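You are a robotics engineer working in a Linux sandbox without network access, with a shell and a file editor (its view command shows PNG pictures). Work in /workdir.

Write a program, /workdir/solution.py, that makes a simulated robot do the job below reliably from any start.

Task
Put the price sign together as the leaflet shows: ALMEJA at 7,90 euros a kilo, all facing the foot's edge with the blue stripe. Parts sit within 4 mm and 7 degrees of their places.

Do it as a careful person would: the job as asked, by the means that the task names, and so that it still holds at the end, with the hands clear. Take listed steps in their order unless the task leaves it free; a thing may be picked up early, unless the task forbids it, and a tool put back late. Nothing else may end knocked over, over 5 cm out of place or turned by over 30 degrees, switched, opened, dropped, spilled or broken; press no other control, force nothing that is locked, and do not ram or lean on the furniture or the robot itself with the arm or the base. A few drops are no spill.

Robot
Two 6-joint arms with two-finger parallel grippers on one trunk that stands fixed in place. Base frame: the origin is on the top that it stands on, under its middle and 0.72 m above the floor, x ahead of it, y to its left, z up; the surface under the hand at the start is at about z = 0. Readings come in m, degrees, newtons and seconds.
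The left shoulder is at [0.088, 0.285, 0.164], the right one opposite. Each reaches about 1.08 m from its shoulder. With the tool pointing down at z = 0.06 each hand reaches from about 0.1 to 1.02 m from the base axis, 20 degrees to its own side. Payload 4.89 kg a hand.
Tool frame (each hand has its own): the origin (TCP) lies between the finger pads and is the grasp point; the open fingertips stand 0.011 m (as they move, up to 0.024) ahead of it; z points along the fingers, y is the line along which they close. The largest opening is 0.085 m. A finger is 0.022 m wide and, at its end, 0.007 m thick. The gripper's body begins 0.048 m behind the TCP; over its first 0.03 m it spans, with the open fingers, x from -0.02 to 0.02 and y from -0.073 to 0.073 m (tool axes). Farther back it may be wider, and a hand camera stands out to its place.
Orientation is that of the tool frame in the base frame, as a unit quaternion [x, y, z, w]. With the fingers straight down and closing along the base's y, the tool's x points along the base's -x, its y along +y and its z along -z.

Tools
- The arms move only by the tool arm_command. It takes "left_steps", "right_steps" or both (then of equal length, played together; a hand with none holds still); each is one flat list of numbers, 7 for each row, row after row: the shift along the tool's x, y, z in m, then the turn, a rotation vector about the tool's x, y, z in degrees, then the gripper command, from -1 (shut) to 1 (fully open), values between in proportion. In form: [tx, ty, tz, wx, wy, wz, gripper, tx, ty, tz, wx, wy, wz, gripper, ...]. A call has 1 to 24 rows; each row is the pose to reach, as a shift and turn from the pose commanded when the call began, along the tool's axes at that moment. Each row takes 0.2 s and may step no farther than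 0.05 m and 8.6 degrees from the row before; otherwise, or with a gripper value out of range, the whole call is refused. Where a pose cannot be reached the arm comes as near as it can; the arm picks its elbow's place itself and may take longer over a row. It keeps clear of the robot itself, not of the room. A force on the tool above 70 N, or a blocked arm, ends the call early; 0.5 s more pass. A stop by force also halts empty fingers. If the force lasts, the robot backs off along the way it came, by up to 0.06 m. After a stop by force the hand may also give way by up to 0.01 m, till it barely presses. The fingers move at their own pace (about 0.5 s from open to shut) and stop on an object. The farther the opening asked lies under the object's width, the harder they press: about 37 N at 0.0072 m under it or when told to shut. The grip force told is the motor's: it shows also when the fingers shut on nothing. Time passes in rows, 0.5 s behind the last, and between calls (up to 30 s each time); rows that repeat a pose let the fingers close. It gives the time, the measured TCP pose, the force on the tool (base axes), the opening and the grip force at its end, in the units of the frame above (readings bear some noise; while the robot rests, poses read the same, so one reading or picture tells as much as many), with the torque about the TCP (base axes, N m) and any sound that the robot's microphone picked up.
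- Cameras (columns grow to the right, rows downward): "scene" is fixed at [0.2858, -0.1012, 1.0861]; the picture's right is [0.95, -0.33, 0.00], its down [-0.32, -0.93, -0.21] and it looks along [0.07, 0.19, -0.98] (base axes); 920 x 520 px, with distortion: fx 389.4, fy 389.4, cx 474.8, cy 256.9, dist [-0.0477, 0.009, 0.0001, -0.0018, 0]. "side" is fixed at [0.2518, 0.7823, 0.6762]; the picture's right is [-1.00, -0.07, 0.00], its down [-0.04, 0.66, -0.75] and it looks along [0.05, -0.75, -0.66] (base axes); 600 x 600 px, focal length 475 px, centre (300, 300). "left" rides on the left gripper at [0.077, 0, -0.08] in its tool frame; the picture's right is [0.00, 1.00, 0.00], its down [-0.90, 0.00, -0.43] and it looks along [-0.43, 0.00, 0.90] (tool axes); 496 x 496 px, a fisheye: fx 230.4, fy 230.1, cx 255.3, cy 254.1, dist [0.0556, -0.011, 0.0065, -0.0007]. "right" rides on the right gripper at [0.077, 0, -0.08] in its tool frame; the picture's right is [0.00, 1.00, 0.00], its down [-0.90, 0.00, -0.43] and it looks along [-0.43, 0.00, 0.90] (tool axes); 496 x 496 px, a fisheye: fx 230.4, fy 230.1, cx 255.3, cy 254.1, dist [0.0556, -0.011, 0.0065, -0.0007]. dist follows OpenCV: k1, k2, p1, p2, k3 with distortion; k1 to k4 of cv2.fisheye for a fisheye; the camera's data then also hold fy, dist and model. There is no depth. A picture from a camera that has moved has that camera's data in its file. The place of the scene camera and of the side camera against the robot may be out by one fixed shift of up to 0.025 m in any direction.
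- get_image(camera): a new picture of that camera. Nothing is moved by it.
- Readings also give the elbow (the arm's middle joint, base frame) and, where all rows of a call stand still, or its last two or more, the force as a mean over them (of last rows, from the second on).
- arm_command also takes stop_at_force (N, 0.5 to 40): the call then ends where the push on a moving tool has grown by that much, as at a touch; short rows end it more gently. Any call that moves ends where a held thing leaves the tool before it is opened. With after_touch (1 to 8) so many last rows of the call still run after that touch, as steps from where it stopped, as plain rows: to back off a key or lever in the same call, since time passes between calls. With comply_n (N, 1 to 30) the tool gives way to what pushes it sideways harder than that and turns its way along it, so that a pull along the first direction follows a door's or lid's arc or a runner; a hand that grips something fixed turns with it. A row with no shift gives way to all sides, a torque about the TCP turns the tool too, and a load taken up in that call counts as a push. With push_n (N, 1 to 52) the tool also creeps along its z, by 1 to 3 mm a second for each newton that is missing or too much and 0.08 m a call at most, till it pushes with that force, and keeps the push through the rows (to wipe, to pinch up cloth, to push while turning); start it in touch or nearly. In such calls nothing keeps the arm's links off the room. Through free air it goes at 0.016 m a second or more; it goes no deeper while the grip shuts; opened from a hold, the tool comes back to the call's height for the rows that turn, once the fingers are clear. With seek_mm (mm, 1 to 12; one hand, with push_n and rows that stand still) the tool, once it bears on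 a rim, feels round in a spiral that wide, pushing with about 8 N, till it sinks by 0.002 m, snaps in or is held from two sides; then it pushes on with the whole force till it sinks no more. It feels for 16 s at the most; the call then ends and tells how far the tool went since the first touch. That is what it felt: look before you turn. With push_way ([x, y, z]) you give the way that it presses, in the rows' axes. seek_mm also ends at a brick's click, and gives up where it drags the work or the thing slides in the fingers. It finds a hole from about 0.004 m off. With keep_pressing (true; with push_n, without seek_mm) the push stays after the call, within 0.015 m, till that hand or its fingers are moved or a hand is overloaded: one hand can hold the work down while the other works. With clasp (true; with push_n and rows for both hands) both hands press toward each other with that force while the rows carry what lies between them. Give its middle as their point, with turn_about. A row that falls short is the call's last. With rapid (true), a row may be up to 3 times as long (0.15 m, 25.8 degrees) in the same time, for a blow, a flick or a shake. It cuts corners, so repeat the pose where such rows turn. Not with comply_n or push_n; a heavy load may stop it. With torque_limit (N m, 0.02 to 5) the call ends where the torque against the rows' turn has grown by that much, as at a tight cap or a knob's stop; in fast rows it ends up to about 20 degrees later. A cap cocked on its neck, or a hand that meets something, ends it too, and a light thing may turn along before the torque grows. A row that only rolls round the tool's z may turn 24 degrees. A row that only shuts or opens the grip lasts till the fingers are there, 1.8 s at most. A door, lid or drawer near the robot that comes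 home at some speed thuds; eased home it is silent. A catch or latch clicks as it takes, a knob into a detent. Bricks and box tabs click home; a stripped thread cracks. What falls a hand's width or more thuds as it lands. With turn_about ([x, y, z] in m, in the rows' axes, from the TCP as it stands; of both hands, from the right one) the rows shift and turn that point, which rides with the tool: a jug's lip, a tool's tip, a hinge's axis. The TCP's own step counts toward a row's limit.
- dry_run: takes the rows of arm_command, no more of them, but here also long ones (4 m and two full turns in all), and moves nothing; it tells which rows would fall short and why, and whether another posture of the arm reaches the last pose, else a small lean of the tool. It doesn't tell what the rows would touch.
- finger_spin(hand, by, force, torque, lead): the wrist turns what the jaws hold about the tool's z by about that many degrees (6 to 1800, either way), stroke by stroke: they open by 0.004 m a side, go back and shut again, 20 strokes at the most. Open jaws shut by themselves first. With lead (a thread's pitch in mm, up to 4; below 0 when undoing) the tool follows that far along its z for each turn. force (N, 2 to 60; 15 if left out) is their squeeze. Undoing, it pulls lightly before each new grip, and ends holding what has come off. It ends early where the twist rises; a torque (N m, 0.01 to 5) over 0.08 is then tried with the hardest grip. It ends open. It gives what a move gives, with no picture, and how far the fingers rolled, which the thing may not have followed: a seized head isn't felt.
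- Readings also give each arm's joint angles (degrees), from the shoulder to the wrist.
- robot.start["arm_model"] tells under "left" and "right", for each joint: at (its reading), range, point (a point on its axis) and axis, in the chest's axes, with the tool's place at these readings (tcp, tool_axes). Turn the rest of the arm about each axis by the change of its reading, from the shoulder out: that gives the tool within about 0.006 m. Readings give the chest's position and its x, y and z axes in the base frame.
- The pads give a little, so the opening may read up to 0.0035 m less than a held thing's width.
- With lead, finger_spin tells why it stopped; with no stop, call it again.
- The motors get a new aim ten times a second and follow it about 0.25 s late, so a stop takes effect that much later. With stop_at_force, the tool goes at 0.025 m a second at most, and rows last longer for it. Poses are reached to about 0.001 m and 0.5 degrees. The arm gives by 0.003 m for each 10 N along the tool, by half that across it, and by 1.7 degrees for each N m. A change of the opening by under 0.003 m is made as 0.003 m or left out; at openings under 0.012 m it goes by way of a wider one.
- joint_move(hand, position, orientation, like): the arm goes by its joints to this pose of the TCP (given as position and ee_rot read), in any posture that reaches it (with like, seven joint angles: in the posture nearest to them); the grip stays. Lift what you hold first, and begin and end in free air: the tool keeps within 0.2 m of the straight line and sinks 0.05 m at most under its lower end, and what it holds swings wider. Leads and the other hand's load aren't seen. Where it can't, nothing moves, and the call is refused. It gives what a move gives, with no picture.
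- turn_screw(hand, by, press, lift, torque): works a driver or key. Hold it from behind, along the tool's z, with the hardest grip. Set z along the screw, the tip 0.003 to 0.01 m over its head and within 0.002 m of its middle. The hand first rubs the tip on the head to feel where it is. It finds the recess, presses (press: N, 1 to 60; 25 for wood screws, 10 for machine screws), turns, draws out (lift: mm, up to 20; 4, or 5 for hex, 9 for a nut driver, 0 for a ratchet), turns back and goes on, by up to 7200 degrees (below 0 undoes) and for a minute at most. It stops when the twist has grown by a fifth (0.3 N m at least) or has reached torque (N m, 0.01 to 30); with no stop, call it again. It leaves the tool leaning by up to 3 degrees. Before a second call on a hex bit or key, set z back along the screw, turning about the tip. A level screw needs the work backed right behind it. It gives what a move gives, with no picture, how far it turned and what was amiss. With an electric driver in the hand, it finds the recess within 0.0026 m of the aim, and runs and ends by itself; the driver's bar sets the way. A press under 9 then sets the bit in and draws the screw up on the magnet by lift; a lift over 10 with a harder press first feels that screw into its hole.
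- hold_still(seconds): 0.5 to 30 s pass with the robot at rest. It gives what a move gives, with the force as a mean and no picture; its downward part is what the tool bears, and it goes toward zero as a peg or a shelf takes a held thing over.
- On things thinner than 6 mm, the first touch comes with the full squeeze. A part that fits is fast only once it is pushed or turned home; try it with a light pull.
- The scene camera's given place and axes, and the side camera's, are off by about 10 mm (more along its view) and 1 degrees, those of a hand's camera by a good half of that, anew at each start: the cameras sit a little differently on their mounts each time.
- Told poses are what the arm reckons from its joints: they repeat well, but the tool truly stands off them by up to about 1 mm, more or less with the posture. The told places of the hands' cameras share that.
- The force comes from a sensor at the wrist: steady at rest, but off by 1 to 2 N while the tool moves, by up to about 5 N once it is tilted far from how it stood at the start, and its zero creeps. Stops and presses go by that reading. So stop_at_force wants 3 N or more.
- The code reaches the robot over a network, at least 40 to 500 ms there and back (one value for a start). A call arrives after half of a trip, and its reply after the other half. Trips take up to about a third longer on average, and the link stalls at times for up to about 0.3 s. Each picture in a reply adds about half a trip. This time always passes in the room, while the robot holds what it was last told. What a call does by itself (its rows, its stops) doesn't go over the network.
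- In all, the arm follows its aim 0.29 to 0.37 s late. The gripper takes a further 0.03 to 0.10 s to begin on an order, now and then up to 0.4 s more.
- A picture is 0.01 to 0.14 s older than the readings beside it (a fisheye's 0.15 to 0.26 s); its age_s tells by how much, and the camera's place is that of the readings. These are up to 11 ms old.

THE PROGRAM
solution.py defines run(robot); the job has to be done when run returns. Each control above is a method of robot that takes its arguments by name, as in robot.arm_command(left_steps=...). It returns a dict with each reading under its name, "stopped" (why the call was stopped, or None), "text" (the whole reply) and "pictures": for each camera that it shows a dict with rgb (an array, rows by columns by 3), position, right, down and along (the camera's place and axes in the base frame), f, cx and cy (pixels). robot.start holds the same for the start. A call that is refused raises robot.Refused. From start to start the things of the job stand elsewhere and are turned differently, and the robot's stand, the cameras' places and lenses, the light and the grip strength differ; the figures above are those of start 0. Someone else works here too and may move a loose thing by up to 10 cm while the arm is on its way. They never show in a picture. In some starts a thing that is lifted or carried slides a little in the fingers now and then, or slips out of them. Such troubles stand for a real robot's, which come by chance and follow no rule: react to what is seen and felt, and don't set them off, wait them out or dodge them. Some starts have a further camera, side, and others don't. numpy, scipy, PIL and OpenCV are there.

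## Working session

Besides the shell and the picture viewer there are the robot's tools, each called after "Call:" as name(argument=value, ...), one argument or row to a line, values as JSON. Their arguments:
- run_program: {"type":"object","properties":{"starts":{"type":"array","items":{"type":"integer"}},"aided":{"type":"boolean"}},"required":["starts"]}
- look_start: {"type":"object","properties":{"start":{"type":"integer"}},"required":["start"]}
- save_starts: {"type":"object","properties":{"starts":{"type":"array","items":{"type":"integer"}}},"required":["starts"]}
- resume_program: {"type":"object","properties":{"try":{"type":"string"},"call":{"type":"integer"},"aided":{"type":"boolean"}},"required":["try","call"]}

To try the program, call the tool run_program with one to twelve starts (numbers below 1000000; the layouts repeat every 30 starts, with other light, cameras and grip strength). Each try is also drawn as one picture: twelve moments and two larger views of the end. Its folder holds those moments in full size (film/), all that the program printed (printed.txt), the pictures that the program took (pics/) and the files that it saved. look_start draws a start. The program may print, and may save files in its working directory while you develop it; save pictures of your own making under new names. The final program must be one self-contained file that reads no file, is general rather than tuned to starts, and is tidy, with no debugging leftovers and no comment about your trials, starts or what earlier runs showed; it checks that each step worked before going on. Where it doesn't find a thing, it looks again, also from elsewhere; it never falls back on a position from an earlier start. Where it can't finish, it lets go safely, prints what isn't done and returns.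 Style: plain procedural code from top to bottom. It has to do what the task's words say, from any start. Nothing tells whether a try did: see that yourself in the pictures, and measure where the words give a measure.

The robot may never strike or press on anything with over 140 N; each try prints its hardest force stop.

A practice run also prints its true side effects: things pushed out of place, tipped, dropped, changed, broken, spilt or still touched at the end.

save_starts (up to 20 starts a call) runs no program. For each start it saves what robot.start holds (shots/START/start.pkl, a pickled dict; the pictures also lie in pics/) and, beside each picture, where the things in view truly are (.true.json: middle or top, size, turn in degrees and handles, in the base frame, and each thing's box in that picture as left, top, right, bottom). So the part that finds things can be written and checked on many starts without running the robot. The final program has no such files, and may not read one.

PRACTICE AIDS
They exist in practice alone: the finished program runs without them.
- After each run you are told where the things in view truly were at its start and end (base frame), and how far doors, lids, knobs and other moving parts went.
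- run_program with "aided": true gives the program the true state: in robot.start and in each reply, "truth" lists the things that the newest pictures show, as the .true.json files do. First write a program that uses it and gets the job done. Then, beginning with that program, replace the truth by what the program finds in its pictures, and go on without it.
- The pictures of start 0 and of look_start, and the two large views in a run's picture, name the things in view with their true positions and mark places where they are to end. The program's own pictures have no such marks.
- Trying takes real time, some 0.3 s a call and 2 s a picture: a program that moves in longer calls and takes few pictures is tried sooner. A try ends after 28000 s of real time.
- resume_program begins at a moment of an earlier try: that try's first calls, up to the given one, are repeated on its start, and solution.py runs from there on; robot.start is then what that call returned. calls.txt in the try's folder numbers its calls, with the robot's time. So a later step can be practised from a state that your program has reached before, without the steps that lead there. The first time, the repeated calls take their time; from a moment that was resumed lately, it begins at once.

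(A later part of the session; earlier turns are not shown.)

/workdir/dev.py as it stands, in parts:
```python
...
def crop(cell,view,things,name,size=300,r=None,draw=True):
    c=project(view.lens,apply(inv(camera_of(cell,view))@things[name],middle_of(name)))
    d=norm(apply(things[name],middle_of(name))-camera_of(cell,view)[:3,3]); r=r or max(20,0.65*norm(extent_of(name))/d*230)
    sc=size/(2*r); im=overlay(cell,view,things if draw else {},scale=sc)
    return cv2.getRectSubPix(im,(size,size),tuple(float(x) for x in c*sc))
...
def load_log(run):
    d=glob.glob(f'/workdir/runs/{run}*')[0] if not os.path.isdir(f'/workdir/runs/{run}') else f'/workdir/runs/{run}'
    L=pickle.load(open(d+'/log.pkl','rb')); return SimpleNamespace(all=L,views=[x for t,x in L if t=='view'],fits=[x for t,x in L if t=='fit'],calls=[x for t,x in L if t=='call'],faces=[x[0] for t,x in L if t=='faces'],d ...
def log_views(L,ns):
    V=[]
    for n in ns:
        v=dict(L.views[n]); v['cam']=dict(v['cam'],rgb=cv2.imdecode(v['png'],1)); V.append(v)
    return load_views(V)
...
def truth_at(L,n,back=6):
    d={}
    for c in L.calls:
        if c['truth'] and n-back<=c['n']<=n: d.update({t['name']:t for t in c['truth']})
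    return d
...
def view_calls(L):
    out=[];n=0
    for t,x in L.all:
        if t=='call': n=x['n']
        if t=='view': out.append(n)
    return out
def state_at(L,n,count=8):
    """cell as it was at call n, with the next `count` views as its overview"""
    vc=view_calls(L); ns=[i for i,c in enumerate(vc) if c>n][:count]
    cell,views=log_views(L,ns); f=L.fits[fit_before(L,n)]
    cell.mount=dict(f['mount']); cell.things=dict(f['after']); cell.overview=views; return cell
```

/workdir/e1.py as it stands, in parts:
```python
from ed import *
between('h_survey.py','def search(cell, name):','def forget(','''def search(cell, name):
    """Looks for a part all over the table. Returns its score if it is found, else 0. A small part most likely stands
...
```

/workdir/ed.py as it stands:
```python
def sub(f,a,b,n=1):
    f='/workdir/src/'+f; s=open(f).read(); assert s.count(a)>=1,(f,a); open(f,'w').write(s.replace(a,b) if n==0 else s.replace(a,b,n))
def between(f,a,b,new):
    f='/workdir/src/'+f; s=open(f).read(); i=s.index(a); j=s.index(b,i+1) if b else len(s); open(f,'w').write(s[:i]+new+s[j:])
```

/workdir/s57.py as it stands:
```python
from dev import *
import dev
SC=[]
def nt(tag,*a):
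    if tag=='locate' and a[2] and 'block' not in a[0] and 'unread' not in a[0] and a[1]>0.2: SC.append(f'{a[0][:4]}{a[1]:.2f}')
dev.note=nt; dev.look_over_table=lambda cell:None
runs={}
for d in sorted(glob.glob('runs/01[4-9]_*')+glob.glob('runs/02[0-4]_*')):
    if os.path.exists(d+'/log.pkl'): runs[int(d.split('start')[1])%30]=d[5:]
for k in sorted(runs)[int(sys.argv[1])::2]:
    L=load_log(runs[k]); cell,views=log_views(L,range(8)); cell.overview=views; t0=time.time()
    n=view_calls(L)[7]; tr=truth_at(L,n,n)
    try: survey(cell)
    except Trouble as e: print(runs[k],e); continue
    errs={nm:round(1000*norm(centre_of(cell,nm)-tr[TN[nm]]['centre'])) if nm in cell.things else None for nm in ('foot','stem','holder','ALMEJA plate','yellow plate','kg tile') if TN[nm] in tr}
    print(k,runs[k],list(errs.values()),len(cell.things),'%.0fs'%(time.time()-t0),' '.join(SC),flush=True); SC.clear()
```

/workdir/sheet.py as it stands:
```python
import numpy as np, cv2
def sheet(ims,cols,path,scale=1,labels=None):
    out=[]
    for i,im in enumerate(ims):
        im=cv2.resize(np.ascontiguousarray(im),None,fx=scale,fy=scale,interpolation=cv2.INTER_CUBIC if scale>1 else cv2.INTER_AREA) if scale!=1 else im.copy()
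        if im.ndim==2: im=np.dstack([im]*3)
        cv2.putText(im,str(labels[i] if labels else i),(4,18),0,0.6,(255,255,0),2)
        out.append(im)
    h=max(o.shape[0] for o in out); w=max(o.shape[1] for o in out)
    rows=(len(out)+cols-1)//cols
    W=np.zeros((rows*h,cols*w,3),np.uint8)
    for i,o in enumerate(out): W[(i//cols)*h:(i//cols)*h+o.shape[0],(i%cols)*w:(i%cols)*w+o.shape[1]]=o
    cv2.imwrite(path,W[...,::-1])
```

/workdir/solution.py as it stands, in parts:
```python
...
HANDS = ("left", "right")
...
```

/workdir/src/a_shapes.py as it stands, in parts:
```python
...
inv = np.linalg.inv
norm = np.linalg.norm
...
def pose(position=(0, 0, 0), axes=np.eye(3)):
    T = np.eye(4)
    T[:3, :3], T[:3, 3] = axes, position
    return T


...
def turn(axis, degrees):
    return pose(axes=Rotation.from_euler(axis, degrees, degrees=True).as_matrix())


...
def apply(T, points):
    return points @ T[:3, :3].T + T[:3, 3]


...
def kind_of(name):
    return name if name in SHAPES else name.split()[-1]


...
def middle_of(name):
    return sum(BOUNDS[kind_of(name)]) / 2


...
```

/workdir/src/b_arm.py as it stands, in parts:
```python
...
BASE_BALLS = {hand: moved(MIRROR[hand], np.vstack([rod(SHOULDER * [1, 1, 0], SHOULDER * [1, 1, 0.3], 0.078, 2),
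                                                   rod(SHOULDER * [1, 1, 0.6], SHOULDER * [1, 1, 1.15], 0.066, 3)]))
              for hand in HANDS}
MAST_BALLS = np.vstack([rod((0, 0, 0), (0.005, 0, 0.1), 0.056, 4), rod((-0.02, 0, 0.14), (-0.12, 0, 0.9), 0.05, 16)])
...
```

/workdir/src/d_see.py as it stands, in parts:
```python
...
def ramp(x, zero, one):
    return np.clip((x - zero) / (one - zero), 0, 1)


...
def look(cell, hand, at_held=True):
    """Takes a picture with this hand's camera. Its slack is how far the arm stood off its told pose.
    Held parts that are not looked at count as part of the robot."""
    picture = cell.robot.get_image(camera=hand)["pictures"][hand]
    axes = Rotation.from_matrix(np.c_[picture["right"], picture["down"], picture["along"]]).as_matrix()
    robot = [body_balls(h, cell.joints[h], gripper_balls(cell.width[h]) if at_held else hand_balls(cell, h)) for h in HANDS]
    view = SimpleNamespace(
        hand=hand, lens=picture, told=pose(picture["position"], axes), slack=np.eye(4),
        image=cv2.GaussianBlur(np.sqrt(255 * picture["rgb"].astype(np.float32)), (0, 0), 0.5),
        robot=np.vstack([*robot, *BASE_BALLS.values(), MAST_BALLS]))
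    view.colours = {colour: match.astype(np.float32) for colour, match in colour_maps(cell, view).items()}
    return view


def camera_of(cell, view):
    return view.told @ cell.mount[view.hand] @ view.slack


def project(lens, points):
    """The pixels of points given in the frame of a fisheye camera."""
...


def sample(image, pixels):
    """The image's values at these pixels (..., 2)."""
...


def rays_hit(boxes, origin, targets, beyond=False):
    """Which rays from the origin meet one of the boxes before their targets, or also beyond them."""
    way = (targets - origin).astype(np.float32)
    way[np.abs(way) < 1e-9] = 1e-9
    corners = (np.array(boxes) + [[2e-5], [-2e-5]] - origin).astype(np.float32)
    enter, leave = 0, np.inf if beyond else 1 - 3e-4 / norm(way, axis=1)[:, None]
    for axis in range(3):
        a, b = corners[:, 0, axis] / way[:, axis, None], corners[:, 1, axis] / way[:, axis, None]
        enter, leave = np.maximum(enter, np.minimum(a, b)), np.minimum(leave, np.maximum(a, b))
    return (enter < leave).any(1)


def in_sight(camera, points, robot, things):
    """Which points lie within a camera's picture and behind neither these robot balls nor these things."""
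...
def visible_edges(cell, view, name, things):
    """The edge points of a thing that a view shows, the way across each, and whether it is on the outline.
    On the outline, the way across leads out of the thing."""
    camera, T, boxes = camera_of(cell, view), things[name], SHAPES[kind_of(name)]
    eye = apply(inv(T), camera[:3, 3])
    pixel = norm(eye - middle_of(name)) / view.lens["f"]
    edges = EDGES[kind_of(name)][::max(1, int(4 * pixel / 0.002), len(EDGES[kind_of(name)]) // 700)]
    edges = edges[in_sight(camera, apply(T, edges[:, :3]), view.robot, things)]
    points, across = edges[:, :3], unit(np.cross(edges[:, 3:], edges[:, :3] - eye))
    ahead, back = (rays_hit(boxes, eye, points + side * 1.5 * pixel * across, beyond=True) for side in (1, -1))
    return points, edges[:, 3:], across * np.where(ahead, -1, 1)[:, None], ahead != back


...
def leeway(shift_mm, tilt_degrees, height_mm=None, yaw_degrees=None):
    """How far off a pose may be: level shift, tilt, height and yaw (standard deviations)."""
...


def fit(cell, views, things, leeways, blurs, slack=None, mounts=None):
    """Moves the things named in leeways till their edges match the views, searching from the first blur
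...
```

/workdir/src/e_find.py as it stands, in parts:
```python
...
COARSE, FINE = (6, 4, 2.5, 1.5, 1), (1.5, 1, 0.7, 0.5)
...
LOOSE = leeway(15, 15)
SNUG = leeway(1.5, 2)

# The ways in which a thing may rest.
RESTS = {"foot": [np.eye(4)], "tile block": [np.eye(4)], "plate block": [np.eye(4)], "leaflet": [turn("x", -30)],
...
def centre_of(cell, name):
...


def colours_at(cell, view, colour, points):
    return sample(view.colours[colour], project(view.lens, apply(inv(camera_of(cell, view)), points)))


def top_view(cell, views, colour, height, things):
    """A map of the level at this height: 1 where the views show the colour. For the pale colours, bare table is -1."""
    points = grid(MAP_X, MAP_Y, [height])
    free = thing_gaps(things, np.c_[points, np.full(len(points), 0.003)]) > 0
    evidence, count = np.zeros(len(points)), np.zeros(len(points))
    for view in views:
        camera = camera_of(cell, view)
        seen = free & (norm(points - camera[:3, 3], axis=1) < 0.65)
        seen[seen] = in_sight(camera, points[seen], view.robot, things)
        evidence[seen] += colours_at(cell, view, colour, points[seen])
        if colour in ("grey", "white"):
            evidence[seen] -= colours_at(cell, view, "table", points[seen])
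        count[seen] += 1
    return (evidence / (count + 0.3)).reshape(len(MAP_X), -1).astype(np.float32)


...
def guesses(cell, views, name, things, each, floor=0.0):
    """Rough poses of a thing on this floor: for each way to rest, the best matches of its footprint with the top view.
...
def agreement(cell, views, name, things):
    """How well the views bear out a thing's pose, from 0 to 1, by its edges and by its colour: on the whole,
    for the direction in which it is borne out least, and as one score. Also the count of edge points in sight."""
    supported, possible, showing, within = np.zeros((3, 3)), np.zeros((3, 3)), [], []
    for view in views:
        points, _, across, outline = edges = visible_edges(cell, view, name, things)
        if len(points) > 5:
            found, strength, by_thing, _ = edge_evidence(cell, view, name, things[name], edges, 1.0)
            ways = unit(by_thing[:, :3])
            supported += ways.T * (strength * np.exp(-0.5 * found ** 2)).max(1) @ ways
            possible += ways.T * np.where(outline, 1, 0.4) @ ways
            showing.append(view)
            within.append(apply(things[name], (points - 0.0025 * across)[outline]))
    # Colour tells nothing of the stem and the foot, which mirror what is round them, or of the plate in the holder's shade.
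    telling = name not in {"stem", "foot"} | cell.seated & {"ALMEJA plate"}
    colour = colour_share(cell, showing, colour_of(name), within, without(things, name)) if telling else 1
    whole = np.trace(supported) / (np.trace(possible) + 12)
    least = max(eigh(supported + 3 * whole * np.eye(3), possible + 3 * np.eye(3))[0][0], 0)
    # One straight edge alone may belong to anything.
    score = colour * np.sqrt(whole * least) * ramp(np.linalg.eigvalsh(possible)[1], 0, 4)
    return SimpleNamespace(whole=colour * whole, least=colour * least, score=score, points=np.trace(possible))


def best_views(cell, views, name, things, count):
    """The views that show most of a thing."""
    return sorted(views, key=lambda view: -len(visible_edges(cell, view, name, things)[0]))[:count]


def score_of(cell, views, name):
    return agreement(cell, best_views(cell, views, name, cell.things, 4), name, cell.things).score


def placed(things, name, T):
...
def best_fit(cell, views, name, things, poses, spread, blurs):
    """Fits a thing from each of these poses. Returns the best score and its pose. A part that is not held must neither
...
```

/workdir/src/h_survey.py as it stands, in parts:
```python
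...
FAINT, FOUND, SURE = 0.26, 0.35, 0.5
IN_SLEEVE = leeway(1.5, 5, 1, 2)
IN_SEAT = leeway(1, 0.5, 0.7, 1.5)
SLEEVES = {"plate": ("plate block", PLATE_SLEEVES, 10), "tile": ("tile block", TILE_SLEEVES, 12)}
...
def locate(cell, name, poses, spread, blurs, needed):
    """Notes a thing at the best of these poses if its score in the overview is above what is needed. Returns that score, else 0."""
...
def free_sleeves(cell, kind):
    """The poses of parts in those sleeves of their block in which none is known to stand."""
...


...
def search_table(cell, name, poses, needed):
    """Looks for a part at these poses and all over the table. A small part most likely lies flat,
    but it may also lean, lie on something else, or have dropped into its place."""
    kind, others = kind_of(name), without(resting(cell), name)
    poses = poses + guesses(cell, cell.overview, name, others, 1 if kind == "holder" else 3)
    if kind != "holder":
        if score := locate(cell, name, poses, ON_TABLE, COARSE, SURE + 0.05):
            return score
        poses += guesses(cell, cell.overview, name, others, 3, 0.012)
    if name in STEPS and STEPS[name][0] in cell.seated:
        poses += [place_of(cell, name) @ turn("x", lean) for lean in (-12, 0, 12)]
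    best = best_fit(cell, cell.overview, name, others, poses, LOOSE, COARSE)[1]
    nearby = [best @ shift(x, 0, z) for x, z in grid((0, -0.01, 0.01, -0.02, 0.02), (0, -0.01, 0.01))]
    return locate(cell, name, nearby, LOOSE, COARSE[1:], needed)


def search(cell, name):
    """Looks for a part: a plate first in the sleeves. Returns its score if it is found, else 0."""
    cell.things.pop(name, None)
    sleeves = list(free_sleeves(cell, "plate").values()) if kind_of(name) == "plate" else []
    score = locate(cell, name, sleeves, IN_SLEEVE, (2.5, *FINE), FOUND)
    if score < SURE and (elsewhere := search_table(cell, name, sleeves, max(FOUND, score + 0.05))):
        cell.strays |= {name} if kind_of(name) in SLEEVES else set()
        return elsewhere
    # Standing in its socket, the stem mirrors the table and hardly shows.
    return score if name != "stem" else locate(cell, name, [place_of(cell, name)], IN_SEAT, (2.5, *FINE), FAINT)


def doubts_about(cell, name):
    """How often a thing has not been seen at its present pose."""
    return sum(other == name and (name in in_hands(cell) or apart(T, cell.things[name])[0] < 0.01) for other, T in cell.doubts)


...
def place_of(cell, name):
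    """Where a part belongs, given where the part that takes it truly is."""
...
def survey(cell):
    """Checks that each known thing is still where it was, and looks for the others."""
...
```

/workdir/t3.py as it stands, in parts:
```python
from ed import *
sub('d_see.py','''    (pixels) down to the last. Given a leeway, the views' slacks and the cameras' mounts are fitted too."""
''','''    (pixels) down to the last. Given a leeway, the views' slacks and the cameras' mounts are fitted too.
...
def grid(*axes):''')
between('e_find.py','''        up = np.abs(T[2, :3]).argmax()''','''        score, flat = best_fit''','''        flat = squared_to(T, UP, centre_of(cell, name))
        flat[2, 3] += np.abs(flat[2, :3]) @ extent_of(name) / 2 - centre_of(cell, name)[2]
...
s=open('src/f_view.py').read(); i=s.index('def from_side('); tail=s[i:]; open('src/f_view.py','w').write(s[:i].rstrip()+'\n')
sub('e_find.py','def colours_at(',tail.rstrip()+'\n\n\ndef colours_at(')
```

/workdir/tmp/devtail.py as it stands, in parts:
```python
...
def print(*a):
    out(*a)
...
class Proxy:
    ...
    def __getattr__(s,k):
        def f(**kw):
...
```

```bash
cd /workdir && export OMP_NUM_THREADS=1 && cat > s59.py <<'E'
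from dev import *
import dev
dev.note=lambda *a:None; dev.look_over_table=lambda cell:None
L=load_log('025_start83'); cell,views=log_views(L,range(8)); cell.overview=views
n=view_calls(L)[7]; tr=truth_at(L,n,n); survey(cell); t=tr['clam name plate']; print(t)
name='ALMEJA plate'
cell.things[name]=pose(t['centre'])@turn('z',t['yaw'])@pose(-middle_of('plate'))
vs=best_views(cell,cell.overview,name,cell.things,4)
fit(cell,vs,cell.things,{name:IN_SLEEVE},(2.5,*FINE)); print(agreement(cell,vs,name,cell.things),centre_of(cell,name))
for v in vs:
    print(agreement(cell,[v],name,cell.things))
    points,_,across,outline=visible_edges(cell,v,name,cell.things)
    P=apply(cell.things[name],(points-0.0025*across)[outline]); px=project(v.lens,apply(inv(camera_of(cell,v)),P))
    rgb=sample(cv2.GaussianBlur(v.lens['rgb'].astype(np.float32),(0,0),0.6),px); l=np.log(rgb+8)
    print(np.median(rgb,0).round(),np.percentile(l[:,0]-l[:,2],[20,50,80]).round(2),np.percentile(l[:,0]+l[:,2]-2*l[:,1],[20,50,80]).round(2),sample(v.colours['white'],px).mean().round(2),cell.table_tint[v.hand].round(2))
ims=[crop(cell,v,cell.things,name,250,draw=False) for v in vs]+[crop(cell,v,{name:cell.things[name]},name,250) for v in vs]
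sheet(ims,4,'/workdir/tmp/s.png',1,list('abcdefgh'))
E
python s59.py
```

```text
{'name': 'clam name plate', 'centre': [0.406, -0.315, 0.033], 'size': [0.17, 0.006, 0.046], 'yaw': -86.0, 'tilt': 0, 'foot_top_z': [0.01, 0.056]}
namespace(whole=np.float64(0.3411083214112742), least=np.float64(0.20052384541034166), score=np.float64(0.2615346101586853), points=np.float64(233.79999999999998)) [ 0.40541384 -0.31534452  0.03578751]
namespace(whole=np.float64(0.2604980992891478), least=np.float64(0.11368556463641317), score=np.float64(0.17208972515638227), points=np.float64(79.4))
[254. 254. 254.] [-0.  0.  0.] [-0. -0.  0.] 1.31 [  0.4   -0.   253.43]
namespace(whole=np.float64(0.1020012533680768), least=np.float64(0.09052925276707133), score=np.float64(0.09609421027677323), points=np.float64(60.79999999999999))
[254. 254. 254.] [-0.  0.  0.] [-0.  0.  0.] 1.24 [  0.4   -0.   253.43]
namespace(whole=np.float64(0.3818998174264515), least=np.float64(0.2967781261628279), score=np.float64(0.3366593414681202), points=np.float64(46.79999999999999))
[255. 254. 251.] [0.   0.01 0.02] [-0.01 -0.01 -0.  ] 1.24 [  0.4   -0.   253.43]
namespace(whole=np.float64(0.5128146023467985), least=np.float64(0.4885330699225662), score=np.float64(0.5005266146625986), points=np.float64(46.800000000000004))
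[247. 242. 239.] [0.01 0.04 0.1 ] [0.   0.01 0.03] 3.58 [4.5000e-01 2.0000e-02 1.6301e+02]
```

View /workdir/tmp/s.png

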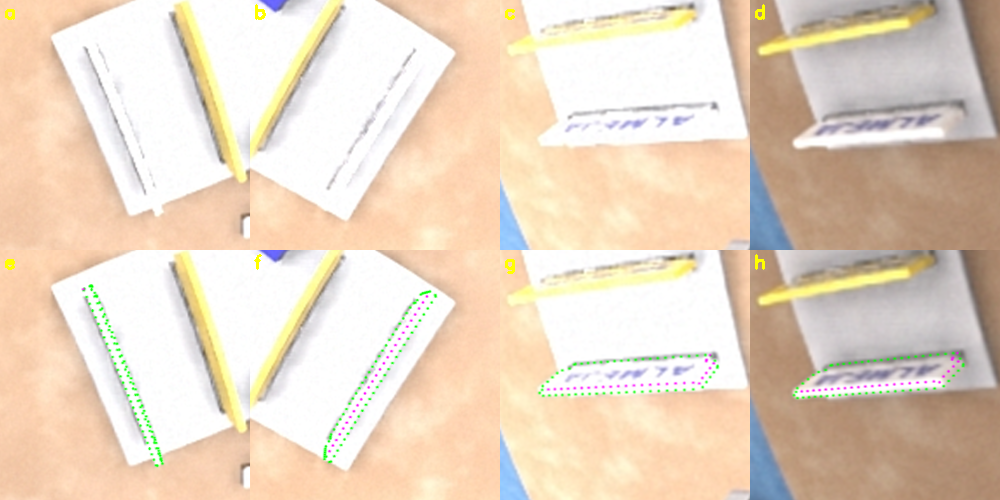

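```bash
cd /workdir && export OMP_NUM_THREADS=1 && cat > s60.py <<'E'
from dev import *
out=[]
seen=set()
for d in sorted(glob.glob('runs/01[4-9]_*')+glob.glob('runs/02[0-9]_*'),reverse=True):
    s=int(d.split('start')[1])
    if s in seen or not os.path.exists(d+'/log.pkl'): continue
    seen.add(s); L=load_log(d[5:]); r={'left':[],'right':[]}
    for i in range(8):
        cell,views=log_views(L,[i]); h=views[0].hand
        if h in cell.table_tint: r[h].append(int(cell.table_tint[h][2]))
    out.append((max(max(r['left']),max(r['right'])),s,r['left'],r['right']))
out.sort(reverse=True)
for o in out[:12]+out[-4:]: print(o[1:])
print(len(out),np.corrcoef([np.mean(o[2]) for o in out],[np.mean(o[3]) for o in out])[0,1])
E
python s60.py
```

```text
(83, [166, 166, 169, 163], [248, 253, 244, 253])
(37, [166, 173, 181, 174], [202, 176, 174, 170])
(14, [169, 170, 172, 173], [182, 182, 194, 186])
(16, [134, 150, 129, 131], [178, 187, 164, 153])
(46, [162, 151, 158, 172], [185, 162, 161, 174])
(45, [148, 172, 133, 138], [182, 160, 134, 140])
(58, [166, 169, 169, 180], [175, 147, 151, 160])
(55, [154, 149, 164, 175], [140, 122, 115, 128])
(21, [159, 171, 161, 174], [164, 166, 158, 146])
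(86, [141, 149, 157, 143], [162, 163, 172, 170])
(79, [150, 139, 138, 147], [161, 150, 171, 164])
(15, [155, 155, 157, 157], [171, 157, 162, 156])
(18, [128, 134, 126, 128], [122, 130, 128, 128])
(27, [111, 128, 127, 121], [128, 132, 130, 126])
(39, [107, 102, 107, 105], [129, 128, 124, 122])
(73, [105, 119, 125, 116], [100, 116, 116, 119])
53 0.6346767297284407
```

```bash
cd /workdir && export OMP_NUM_THREADS=1 && cat > s61.py <<'E'
from dev import *
L=load_log('025_start83'); vc=view_calls(L)
idx=[i for i,v in enumerate(L.views) if v['hand']=='right' and 30<vc[i]<135]
print([(i,vc[i]) for i in idx])
ims=[cv2.resize(cv2.imdecode(L.views[i]['png'],1),(250,250)) for i in idx[::2][:7]+idx[-1:]]
sheet(ims,4,'/workdir/tmp/s.png',1,[str(vc[i]) for i in idx[::2][:7]+idx[-1:]])
E
python s61.py
```

```text
[(10, 31), (11, 34), (12, 37), (17, 50), (18, 52), (19, 54), (20, 56), (21, 60), (23, 71), (26, 77), (28, 83), (29, 86), (31, 101), (32, 112), (34, 116), (35, 120), (37, 126), (40, 134)]
```

View /workdir/tmp/s.png

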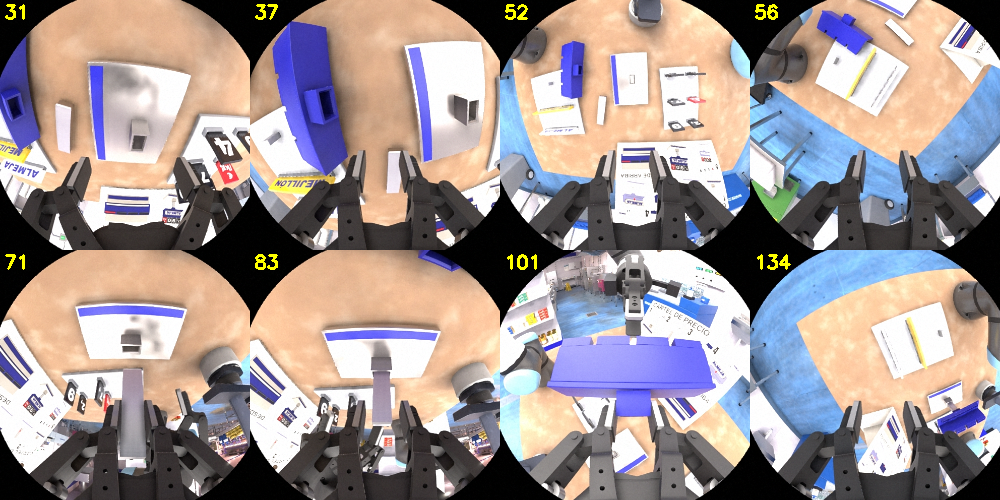

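```bash
cd /workdir && export OMP_NUM_THREADS=1 && python - <<'E'
from ed import *
sub('d_see.py','''        robot=np.vstack([*robot,''','''        glare=cv2.erode((picture["rgb"].min(2) > 243).astype(np.float32), np.ones((3, 3))),
        robot=np.vstack([*robot,''')
sub('d_see.py','''    """Takes a picture with this hand's camera. Its slack is how far the arm stood off its told pose.
    Held parts''','''    """Takes a picture with this hand's camera. Its slack is how far the arm stood off its told pose,
    and its glare is where it is too bright to show anything. Held parts''')
sub('d_see.py','''    edges = edges[in_sight(camera, apply(T, edges[:, :3]), view.robot, things)]
''','''    points = apply(T, edges[:, :3])
    edges = edges[in_sight(camera, points, view.robot, things) & (sample_at(cell, view, view.glare, points) < 0.3)]
''')
sub('d_see.py','''def rays_hit(''','''def sample_at(cell, view, image, points):
    """The values of one of a view's images where it shows these points."""
    return sample(image, project(view.lens, apply(inv(camera_of(cell, view)), points)))


def rays_hit(''')
between('e_find.py','def colours_at(','def top_view','')
import re
s=open('src/e_find.py').read()
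s=re.sub(r'colours_at\(cell, view, (colour|"table"), ',r'sample_at(cell, view, view.colours[\1], ',s)
open('src/e_find.py','w').write(s)
E
grep -n "colours_at\|sample_at" src/*.py | cut -c1-170; sed -n '/^def look(/,/^def camera_of/p' src/d_see.py; python s59.py | grep -v '^\['
```

```text
src/d_see.py:79:def sample_at(cell, view, image, points):
src/d_see.py:143:    edges = edges[in_sight(camera, points, view.robot, things) & (sample_at(cell, view, view.glare, points) < 0.3)]
src/e_find.py:41:        evidence[seen] += sample_at(cell, view, view.colours[colour], points[seen])
src/e_find.py:43:            evidence[seen] -= sample_at(cell, view, view.colours["table"], points[seen])
src/e_find.py:92:               for match in sample_at(cell, view, view.colours[colour], own)[in_sight(camera_of(cell, view), own, view.robot, things)]]
def look(cell, hand, at_held=True):
    """Takes a picture with this hand's camera. Its slack is how far the arm stood off its told pose,
    and its glare is where it is too bright to show anything. Held parts that are not looked at count as part of the robot."""
    picture = cell.robot.get_image(camera=hand)["pictures"][hand]
    axes = Rotation.from_matrix(np.c_[picture["right"], picture["down"], picture["along"]]).as_matrix()
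    robot = [body_balls(h, cell.joints[h], gripper_balls(cell.width[h]) if at_held else hand_balls(cell, h)) for h in HANDS]
    view = SimpleNamespace(
        hand=hand, lens=picture, told=pose(picture["position"], axes), slack=np.eye(4),
        image=cv2.GaussianBlur(np.sqrt(255 * picture["rgb"].astype(np.float32)), (0, 0), 0.5),
        glare=cv2.erode((picture["rgb"].min(2) > 243).astype(np.float32), np.ones((3, 3))),
        robot=np.vstack([*robot, *BASE_BALLS.values(), MAST_BALLS]))
    view.colours = {colour: match.astype(np.float32) for colour, match in colour_maps(cell, view).items()}
    return view


def camera_of(cell, view):
{'name': 'clam name plate', 'centre': [0.406, -0.315, 0.033], 'size': [0.17, 0.006, 0.046], 'yaw': -86.0, 'tilt': 0, 'foot_top_z': [0.01, 0.056]}
namespace(whole=np.float64(0.5457983490832035), least=np.float64(0.47085175833092136), score=np.float64(0.506941922077806), points=np.float64(134.6)) [ 0.40554178 -0.31566577  0.03528842]
namespace(whole=np.float64(0.3986282516719928), least=np.float64(0.32984043783946904), score=np.float64(0.23051337359225613), points=np.float64(36.0))
namespace(whole=np.float64(0.565086692873961), least=np.float64(0.5441087297567416), score=np.float64(0.5544985145715802), points=np.float64(41.60000000000001))
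namespace(whole=np.float64(0.1912905382984392), least=np.float64(0.19995692673715457), score=np.float64(0.09565830426681532), points=np.float64(27.0))
namespace(whole=np.float64(0.5507358134204413), least=np.float64(0.5506512372277053), score=np.float64(0.4312477368393765), points=np.float64(30.0))
```

```bash
cd /workdir && export OMP_NUM_THREADS=1 && python - <<'E'
from ed import *
sub('e_find.py','ramp(np.linalg.eigvalsh(possible)[1], 0, 4)','ramp(np.linalg.eigvalsh(possible)[1], 0, 1)')
between('d_see.py','''    view = SimpleNamespace(
        hand=hand, lens''','''    view.colours =''','''    image = cv2.GaussianBlur(np.sqrt(255 * picture["rgb"].astype(np.float32)), (0, 0), 0.5)
    view = SimpleNamespace(
        hand=hand, lens=picture, told=pose(picture["position"], axes), slack=np.eye(4),
        image=image, glare=cv2.erode((image.min(2) > 249).astype(np.float32), np.ones((3, 3))),
        robot=np.vstack([*robot, *BASE_BALLS.values(), MAST_BALLS]))
''')
s=open('dev.py').read()
s=s.replace("v['cam']=dict(v['cam'],rgb=cv2.imdecode(v['png'],1))","v['cam']=dict(v['cam'],rgb=gained(cv2.imdecode(v['png'],1)))")
s=s.replace("def log_views(","def gained(im):\n    g=float(os.environ.get('GAIN',1))\n    return im if g==1 else np.clip(im*g+np.random.default_rng(0).normal(0,2*(g<1),im.shape),0,255).astype(np.uint8)\ndef log_views(")
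open('dev.py','w').write(s)
E
export GAIN=1.65; (python s57.py 0 > tmp/o1.txt 2>&1 &); timeout 560 python s57.py 1 > tmp/o2.txt 2>&1; sleep 10; sort -n tmp/o1.txt tmp/o2.txt | cut -c1-200
```

```text
0 024_start30 [1, 1, 2, 562, 2, 1] 14 33s foot0.55 leaf0.74 hold0.62 kg t0.59 yell0.43 yell0.50 yell0.53 ALME0.45 ALME0.58 stem0.74
1 018_start1 [0, 2, 2, 3, 2, 1] 14 28s foot0.65 leaf0.80 hold0.68 kg t0.51 yell0.33 yell0.44 yell0.46 ALME0.63 stem0.55
2 022_start32 [2, 1, 1, 2, 1, 2] 14 18s foot0.71 leaf0.67 hold0.69 kg t0.62 yell0.63 ALME0.62 stem0.71
3 022_start33 [1, 2, 2, 2, 4, 1] 14 30s foot0.76 leaf0.72 hold0.73 kg t0.55 yell0.30 yell0.50 yell0.55 ALME0.54 stem0.66
4 021_start4 [2, 1, 1, 431, 1, 1] 14 30s foot0.80 leaf0.64 hold0.73 kg t0.51 yell0.62 ALME0.43 ALME0.55 ALME0.59 stem0.65
5 022_start35 [1, 0, 2, 2, 1, 1] 14 23s foot0.67 leaf0.74 hold0.70 kg t0.57 yell0.64 ALME0.73 stem0.51 stem0.55
6 022_start36 [1, 1, 2, 235, 20, 2] 14 39s foot0.80 leaf0.79 hold0.74 kg t0.49 yell0.23 yell0.47 yell0.40 ALME0.45 ALME0.64 stem0.71
7 022_start37 [1, 1, 1, 1, 3, 2] 14 33s foot0.54 leaf0.74 hold0.69 kg t0.26 yell0.44 yell0.33 yell0.40 ALME0.71 stem0.68
8 020_start8 [1, 1, 1, 3, 3, 1] 14 32s foot0.76 leaf0.67 hold0.73 kg t0.53 yell0.38 yell0.53 yell0.54 ALME0.56 stem0.60
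9 023_start39 [1, 2, 2, 2, 2, 1] 14 19s foot0.70 leaf0.60 hold0.66 kg t0.64 yell0.54 ALME0.54 stem0.62
10 019_start10 [1, 3, 1, 1, 1, 2] 14 19s foot0.70 leaf0.72 hold0.76 kg t0.36 yell0.54 ALME0.62 stem0.59
11 022_start41 [1, 1, 1, 475, 3, 1] 14 38s foot0.75 leaf0.69 hold0.71 kg t0.47 yell0.32 yell0.63 ALME0.61 stem0.68
12 023_start42 [1, 1, 3, 20, 2, 1] 14 39s foot0.76 leaf0.73 hold0.67 kg t0.42 yell0.46 yell0.57 ALME0.29 ALME0.52 ALME0.48 stem0.62
13 019_start13 [1, 1, 1, 509, 1, 1] 14 47s foot0.76 leaf0.62 hold0.74 kg t0.59 yell0.40 yell0.45 yell0.62 ALME0.49 ALME0.49 ALME0.60 stem0.67
14 023_start44 [2, 1, 1, 0, 2, 2] 14 45s foot0.71 leaf0.84 hold0.65 kg t0.52 yell0.49 yell0.45 yell0.51 ALME0.42 ALME0.50 ALME0.21 stem0.72
15 023_start45 [2, 2, 1, 2, 3, 1] 14 32s foot0.79 leaf0.64 hold0.74 kg t0.54 yell0.47 yell0.52 yell0.46 ALME0.51 stem0.70
16 023_start46 [2, 1, 2, 2, 2, 0] 14 29s foot0.65 leaf0.67 hold0.73 kg t0.34 yell0.37 yell0.33 ALME0.67 stem0.59
17 023_start47 [1, 1, 1, 2, 3, 2] 14 17s foot0.64 leaf0.83 hold0.61 kg t0.45 yell0.56 ALME0.57 stem0.70
18 017_start18 [2, 0, 0, 2, 2, 1] 14 17s foot0.63 leaf0.84 hold0.66 kg t0.42 yell0.59 ALME0.57 stem0.61
19 021_start19 [2, 1, 1, 466, 0, 1] 14 28s foot0.81 leaf0.61 hold0.74 kg t0.48 yell0.65 ALME0.49 ALME0.46 ALME0.64 stem0.77
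20 020_start20 [0, 1, 1, 2, 2, 0] 14 17s foot0.67 leaf0.74 hold0.74 kg t0.64 yell0.59 ALME0.62 stem0.67
21 017_start21 [1, 1, 2, 193, None, 1] 13 40s foot0.73 leaf0.59 hold0.74 kg t0.33 yell0.47 yell0.27 ALME0.49 ALME0.46 ALME0.56 stem0.69
22 024_start52 [2, 2, 2, 2, 3, 1] 14 17s foot0.80 leaf0.82 hold0.76 kg t0.44 yell0.56 ALME0.56 stem0.67
23 017_start23 [1, 1, 1, 2, 2, 1] 14 17s foot0.75 leaf0.73 hold0.77 kg t0.58 yell0.59 ALME0.55 stem0.61
24 017_start24 [0, 0, 1, 2, 2, 2] 14 17s foot0.74 leaf0.63 hold0.71 kg t0.56 yell0.60 ALME0.55 stem0.58
25 024_start55 [2, 1, 3, 394, 2, 1] 14 21s foot0.66 leaf0.79 hold0.77 kg t0.56 yell0.67 ALME0.48 ALME0.58 stem0.66
26 018_start26 [1, 1, 1, 2, 5, 1] 14 43s foot0.63 leaf0.85 hold0.71 kg t0.52 yell0.43 ALME0.50 ALME0.33 ALME0.37 stem0.64
27 018_start27 [1, 0, 1, 1, 2, 1] 14 23s foot0.70 leaf0.59 hold0.76 kg t0.59 yell0.66 ALME0.44 ALME0.60 stem0.68
28 024_start58 [1, 1, 1, 262, 10, 1] 14 41s foot0.72 leaf0.85 hold0.67 kg t0.41 yell0.34 yell0.39 yell0.38 ALME0.42 ALME0.38 ALME0.74 stem0.67
29 018_start29 [2, 3, 3, 3, 1, 1] 14 29s foot0.79 leaf0.64 hold0.72 kg t0.51 yell0.36 yell0.41 yell0.50 ALME0.50 stem0.65
```

```bash
cd /workdir && export OMP_NUM_THREADS=1 && python - <<'E'
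from ed import *
sub('d_see.py','''    points = apply(T, edges[:, :3])
    edges = edges[in_sight(camera, points, view.robot, things) & (sample_at(cell, view, view.glare, points) < 0.3)]
''','''    edges = edges[in_sight(camera, apply(T, edges[:, :3]), view.robot, things)]
''')
sub('e_find.py','''            possible += ways.T * np.where(outline, 1, 0.4) @ ways
''','''            expected = np.where(outline, 1, 0.4) * (1 - BLIND * sample_at(cell, view, view.glare, apply(things[name], points)))
            possible += ways.T * expected @ ways
''')
between('e_find.py','def best_views','def score_of','''def best_views(cell, views, name, things, count):
    """The views that show most of a thing's edges, clear of glare."""
    def shown(view):
        return np.sum(1 - sample_at(cell, view, view.glare, apply(things[name], visible_edges(cell, view, name, things)[0])))

    return sorted(views, key=shown, reverse=True)[:count]


''')
sub('e_find.py','SNUG = leeway(1.5, 2)\n','SNUG = leeway(1.5, 2)\nBLIND = 0.7\n')
s=open('dev.py').read()
s=s.replace("rgb=gained(cv2.imdecode(v['png'],1))","rgb=gained(cv2.imdecode(v['png'],1),v['hand'])").replace("def gained(im):\n    g=float(os.environ.get('GAIN',1))","def gained(im,h):\n    g=float(os.environ.get('GAIN_'+h,1))")
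open('dev.py','w').write(s)
E
cat > s62.py <<'E'
from dev import *
import dev
dev.note=lambda *a:None; dev.look_over_table=lambda cell:None
runs={}
for d in sorted(glob.glob('runs/01[4-9]_*')+glob.glob('runs/02[0-4]_*')):
    if os.path.exists(d+'/log.pkl'): runs[int(d.split('start')[1])%30]=d[5:]
name='ALMEJA plate'
todo=[runs[k] for k in (0,4,6,11,13,19,25,28)]
for run in (['025_start83'] if sys.argv[1]=='r' else [])+todo:
    L=load_log(run); 
    os.environ['GAIN_right']='1.65' if run!='025_start83' else '1'; os.environ['GAIN_left']='1.65' if sys.argv[1]=='b' else '1'
    cell=state_at(L,0); f=[f for f in L.fits if f['mount'] is not f['mount0'] and len(f['leeways'])>8][0]; cell.mount=f['mount']; cell.things=dict(f['after'])
    n=view_calls(L)[7]; t=truth_at(L,n,n)['clam name plate']; cell.things.pop(name,None)
    others=dict(cell.things); out=[]
    poses=guesses(cell,cell.overview,name,others,3)+guesses(cell,cell.overview,name,others,3,0.012)
    fits=[best_fit(cell,cell.overview,name,others,[T],LOOSE,COARSE)[1] for T in poses]; fits=[T for T in fits if T is not None]
    far=[T for T in fits if norm(apply(T,middle_of(name))-t['centre'])>0.03]; near=[T for T in fits if norm(apply(T,middle_of(name))-t['centre'])<=0.03]
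    for b in (0,0.5,0.75,1):
        dev.BLIND=b
        s=best_fit(cell,cell.overview,name,others,list(free_sleeves(cell,'plate').values()),IN_SLEEVE,(2.5,*FINE))[0]
        out.append('%.2f/%.2f/%.2f'%(s,best_fit(cell,cell.overview,name,others,far,LOOSE,())[0],best_fit(cell,cell.overview,name,others,near,LOOSE,())[0]))
    dev.BLIND=0.7
    print(sys.argv[1],run,*out,flush=True)
E
(python s62.py r > tmp/o1.txt 2>&1 &); timeout 560 python s62.py b > tmp/o2.txt 2>&1; sleep 25; cat tmp/o1.txt tmp/o2.txt | cut -c1-200
```

```text
r 025_start83 0.26/0.29/0.00 0.35/0.29/0.00 0.42/0.30/0.00 0.51/0.30/0.00
r 024_start30 0.45/0.47/0.45 0.50/0.47/0.49 0.53/0.47/0.51 0.56/0.47/0.54
r 021_start4 0.34/0.41/0.00 0.41/0.41/0.00 0.45/0.42/0.00 0.51/0.43/0.00
r 022_start36 0.22/0.42/0.00 0.28/0.42/0.00 0.32/0.42/0.00 0.37/0.42/0.00
r 022_start41 0.17/0.37/0.41 0.20/0.37/0.53 0.22/0.37/0.61 0.25/0.38/0.73
r 019_start13 0.41/0.37/0.00 0.48/0.38/0.00 0.53/0.39/0.00 0.58/0.40/0.00
r 021_start19 0.41/0.38/0.09 0.45/0.38/0.10 0.47/0.38/0.10 0.49/0.38/0.11
r 024_start55 0.28/0.38/0.00 0.31/0.45/0.00 0.33/0.49/0.00 0.35/0.54/0.00
r 024_start58 0.31/0.44/0.14 0.40/0.44/0.16 0.46/0.44/0.17 0.55/0.45/0.19
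b 024_start30 0.38/0.39/0.42 0.43/0.39/0.44 0.46/0.39/0.45 0.50/0.44/0.47
b 021_start4 0.27/0.34/0.00 0.33/0.35/0.00 0.37/0.35/0.00 0.42/0.36/0.00
b 022_start36 0.20/0.29/0.00 0.28/0.32/0.00 0.33/0.38/0.00 0.42/0.46/0.00
b 022_start41 0.14/0.30/0.00 0.17/0.35/0.00 0.19/0.37/0.00 0.21/0.41/0.00
b 019_start13 0.36/0.46/0.00 0.44/0.52/0.00 0.50/0.55/0.00 0.57/0.59/0.00
b 021_start19 0.39/0.26/0.26 0.43/0.32/0.27 0.45/0.37/0.28 0.48/0.44/0.28
b 024_start55 0.30/0.23/0.00 0.32/0.28/0.00 0.33/0.33/0.00 0.34/0.39/0.00
b 024_start58 0.15/0.37/0.00 0.22/0.44/0.00 0.28/0.50/0.00 0.38/0.57/0.00
```

```bash
cd /workdir && export OMP_NUM_THREADS=1 && python - <<'E'
from ed import *
sub('e_find.py','BLIND = 0.7\n','')
sub('e_find.py','(1 - BLIND * sample_at','(1 - 0.8 * sample_at')
sub('h_survey.py','ON_TABLE, COARSE, SURE + 0.05):','ON_TABLE, COARSE, max(needed, SURE + 0.05)):')
between('h_survey.py','def search(cell, name):','def doubts_about','''def search(cell, name):
    """Looks for a part. Returns its score if it is found, else 0. A plate most likely stands in its sleeve, though in
    bright light the white one hardly shows there. So any other place has to fit clearly better."""
    cell.things.pop(name, None)
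    cell.strays.discard(name)
    sleeves = list(free_sleeves(cell, "plate").values()) if kind_of(name) == "plate" else []
    score = locate(cell, name, sleeves, IN_SLEEVE, (2.5, *FINE), FAINT)
    needed = score + 0.3 / (1 + doubts_about(cell, name)) if score else FOUND
    if score < SURE and (elsewhere := search_table(cell, name, sleeves, needed)):
        cell.strays |= {name} if kind_of(name) in SLEEVES else set()
        return elsewhere
    # Standing in its socket, the stem mirrors the table and hardly shows.
    return score if name != "stem" else locate(cell, name, [place_of(cell, name)], IN_SEAT, (2.5, *FINE), FAINT)


''')
E
sed -i 's/for k in sorted(runs)\[int(sys.argv\[1\])::2\]:/for k in [int(a) for a in sys.argv[2:]] or sorted(runs)[int(sys.argv[1])::2]:/' s57.py
(GAIN_right=1.65 python s57.py 0 0 4 6 11 13 19 21 25 28 12 7 > tmp/o1.txt 2>&1 &); GAIN_right=1.65 GAIN_left=1.65 timeout 560 python s57.py 1 0 4 6 11 13 19 21 25 28 12 7 > tmp/o2.txt 2>&1; sleep 10; cat tmp/o1.txt tmp/o2.txt | sed 's/foot0.* kg t/kg/' | cut -c1-200
```

```text
0 024_start30 [1, 1, 2, 2, 2, 1] 14 30s kg0.75 yell0.43 yell0.49 yell0.50 ALME0.51 stem0.73
4 021_start4 [2, 1, 0, 0, 1, 1] 14 31s kg0.60 yell0.61 ALME0.47 ALME0.41 ALME0.48 stem0.62
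6 022_start36 [1, 1, 1, 3, 3, 2] 14 40s kg0.58 yell0.49 yell0.48 yell0.21 ALME0.34 ALME0.31 ALME0.40 stem0.69
11 022_start41 [1, 1, 1, 4, 3, 1] 14 46s kg0.59 yell0.65 ALME0.21 ALME0.33 ALME0.64 stem0.66
13 019_start13 [1, 1, 1, 1, 1, 1] 14 47s kg0.65 yell0.30 yell0.44 yell0.66 ALME0.44 ALME0.41 ALME0.35 stem0.64
19 021_start19 [2, 1, 2, 2, 1, 1] 14 32s kg0.64 yell0.64 ALME0.48 ALME0.44 ALME0.37 stem0.73
21 017_start21 [1, 1, 2, 2, None, 2] 13 44s kg0.62 yell0.49 yell0.31 ALME0.44 ALME0.44 stem0.66
25 024_start55 [2, 1, 4, 3, 2, 1] 14 31s kg0.65 yell0.67 ALME0.39 ALME0.41 stem0.65
28 024_start58 [1, 1, 1, 1, 3, 1] 14 34s kg0.59 yell0.34 yell0.38 yell0.35 ALME0.57 stem0.63
12 023_start42 [1, 1, 3, 2, 3, 1] 14 50s kg0.60 yell0.47 yell0.55 yell0.60 ALME0.46 ALME0.35 stem0.61
7 022_start37 [1, 1, 2, 2, 3, 2] 14 46s kg0.64 yell0.32 yell0.23 yell0.35 ALME0.47 ALME0.44 ALME0.48 stem0.75
0 024_start30 [1, 1, 2, 2, 2, 1] 14 43s kg0.59 yell0.43 yell0.49 yell0.51 ALME0.37 ALME0.43 ALME0.50 stem0.74
4 021_start4 [2, 1, 1, 1, 1, 1] 14 29s kg0.51 yell0.62 ALME0.38 ALME0.38 ALME0.39 stem0.66
6 022_start36 [1, 1, 2, 2, None, 2] 13 39s kg0.49 yell0.46 ALME0.34 ALME0.51 ALME0.45 stem0.72
11 022_start41 [1, 1, 1, 134, 3, 2] 14 47s kg0.46 yell0.63 ALME0.50 ALME0.39 stem0.67
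13 019_start13 [1, 1, 1, 2, 2, 1] 14 47s kg0.58 yell0.33 yell0.44 yell0.61 ALME0.38 ALME0.36 ALME0.45 stem0.67
19 021_start19 [2, 1, 2, 3, 0, 1] 14 30s kg0.48 yell0.64 ALME0.46 ALME0.41 ALME0.56 stem0.77
21 017_start21 [1, 1, 2, 3, None, 1] 13 44s kg0.33 yell0.46 yell0.30 ALME0.41 ALME0.43 ALME0.40 stem0.69
25 024_start55 [2, 1, 3, 3, 2, 1] 14 31s kg0.57 yell0.67 ALME0.35 ALME0.44 ALME0.42 stem0.66
28 024_start58 [0, 1, 2, 260, 3, 1] 14 50s kg0.46 yell0.33 yell0.38 yell0.32 ALME0.34 ALME0.77 stem0.67
12 023_start42 [1, 1, 3, 203, 3, 1] 14 49s kg0.42 yell0.46 yell0.55 yell0.59 ALME0.44 ALME0.38 stem0.62
7 022_start37 [1, 1, 1, 2, 3, 2] 14 45s kg0.27 yell0.27 yell0.22 yell0.40 ALME0.48 ALME0.43 ALME0.50 stem0.68
```

```bash
cd /workdir && cat build.sh && cat > tmp/gaintail.py <<'E'


# ======== dev only: makes the cameras brighter or darker
GRNG=np.random.default_rng(); _Proxy=Proxy
class Proxy(_Proxy):
    def __init__(s,r):
        _Proxy.__init__(s,r)
        s.gain=dict(zip(HANDS,[(1,1.65),(1.65,1),(1.65,1),(1.4,1.4),(0.5,0.5),(1,1.65)][GRNG.integers(6)]))
        if (r.start['pictures']['right']['rgb'].min(2)>250).mean()>0.08: s.gain=dict.fromkeys(HANDS,1)
        print('GAIN',s.gain)
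    def get_image(s,camera):
        r=_Proxy.__getattr__(s,'get_image')(camera=camera); p=r['pictures'][camera]; g=s.gain[camera]
        p['rgb']=np.clip(p['rgb']*float(g)+GRNG.normal(0,2*(g<1),p['rgb'].shape),0,255).astype(np.uint8); return r
E
echo 'cat src/*.py tmp/devtail.py tmp/gaintail.py > solution.py' > buildg.sh; sh buildg.sh
export OMP_NUM_THREADS=1; for s in 60 68; do grep -n "tile" runs/025_start$s/notes.txt | grep -v "held\|print\|figure" | cut -c1-150 | head -0; done; cat > s63.py <<'E'
from dev import *
for run in sys.argv[1:]:
    L=load_log(run); last={}
    for c in L.calls:
        for t in c['truth'] or []:
            if t['name'] in ('tile block','two tile'):
                p=np.r_[t['centre'],t['yaw']/1000]
                if t['name'] not in last or norm(p-last[t['name']])>0.0018: print(run,c['n'],t['name'],t['centre'],t['yaw']); last[t['name']]=p
E
python s63.py 025_start60 025_start68; grep "plan\|closed" runs/025_start60/notes.txt | cut -c1-100
```

```text
cd /workdir; cat src/*.py tmp/devtail.py > solution.py; python -c "import solution"
025_start60 5 two tile [0.35, 0.324, 0.044] -63.0
025_start60 5 tile block [0.29, 0.253, 0.011] -63.0
025_start60 214 two tile [0.347, 0.324, 0.044] -62.0
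025_start60 241 tile block [0.287, 0.253, 0.011] -68.0
025_start60 241 two tile [0.352, 0.319, 0.044] -68.0
025_start68 5 two tile [0.362, 0.182, 0.044] -109.0
025_start68 5 tile block [0.269, 0.174, 0.011] -109.0
025_start68 287 two tile [0.363, 0.193, 0.044] -106.0
025_start68 287 tile block [0.271, 0.18, 0.011] -105.0
#33 plan stem right w24 at[ 0 -2 52] lean30 -> w24 at[ 0 -2 52] lean120
#40 closed stem 0.000824 0.0241 0.024 foot:0.72 leaflet:0.75 holder:0.73 ALMEJA plate:0.66 stem:0.70
#75 plan holder right w13 at[-68  17  70] lean60 -> w13 at[-68  17  70] lean0
#82 closed holder 0.0002852 0.0133 0.013 holder:0.60/0.61 ~holder:0.59/0.61
#108 plan ALMEJA plate right w6 at[ 0  0 25] lean1 -> w6 at[ 0  0 25] lean0
#116 closed ALMEJA plate 0.0006936 0.0061 0.006 ALMEJA plate:0.92/0.94 ~plate block:0.76/0.70
#146 plan 7 tile left w6 at[ 0  0 44] lean16 -> w6 at[ 0  0 44] lean15
#153 closed 7 tile 0.0007136 0.0061 0.006 7 tile:0.51/0.51 ~tile block:0.71/0.74 ~foot:0.51/0.49
#172 plan 9 tile left w6 at[ 0  0 44] lean0 -> w6 at[ 0  0 44] lean0
#179 closed 9 tile 0.0005149 0.0061 0.006 9 tile:0.57/0.46 ~tile block:0.76/0.74 ~foot:0.54/0.52
#200 plan 0 tile left w6 at[ 0  0 44] lean15 -> w6 at[ 0  0 44] lean15
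#207 closed 0 tile 0.0009009 0.0061 0.006 0 tile:0.40/0.37 ~tile block:0.77/0.76
#228 plan kg tile left w6 at[ 0  0 44] lean15 -> w6 at[ 0  0 44] lean15
#235 closed kg tile 0.001189 0.0061 0.006 kg tile:0.27/0.23 ~tile block:0.72/0.69
```

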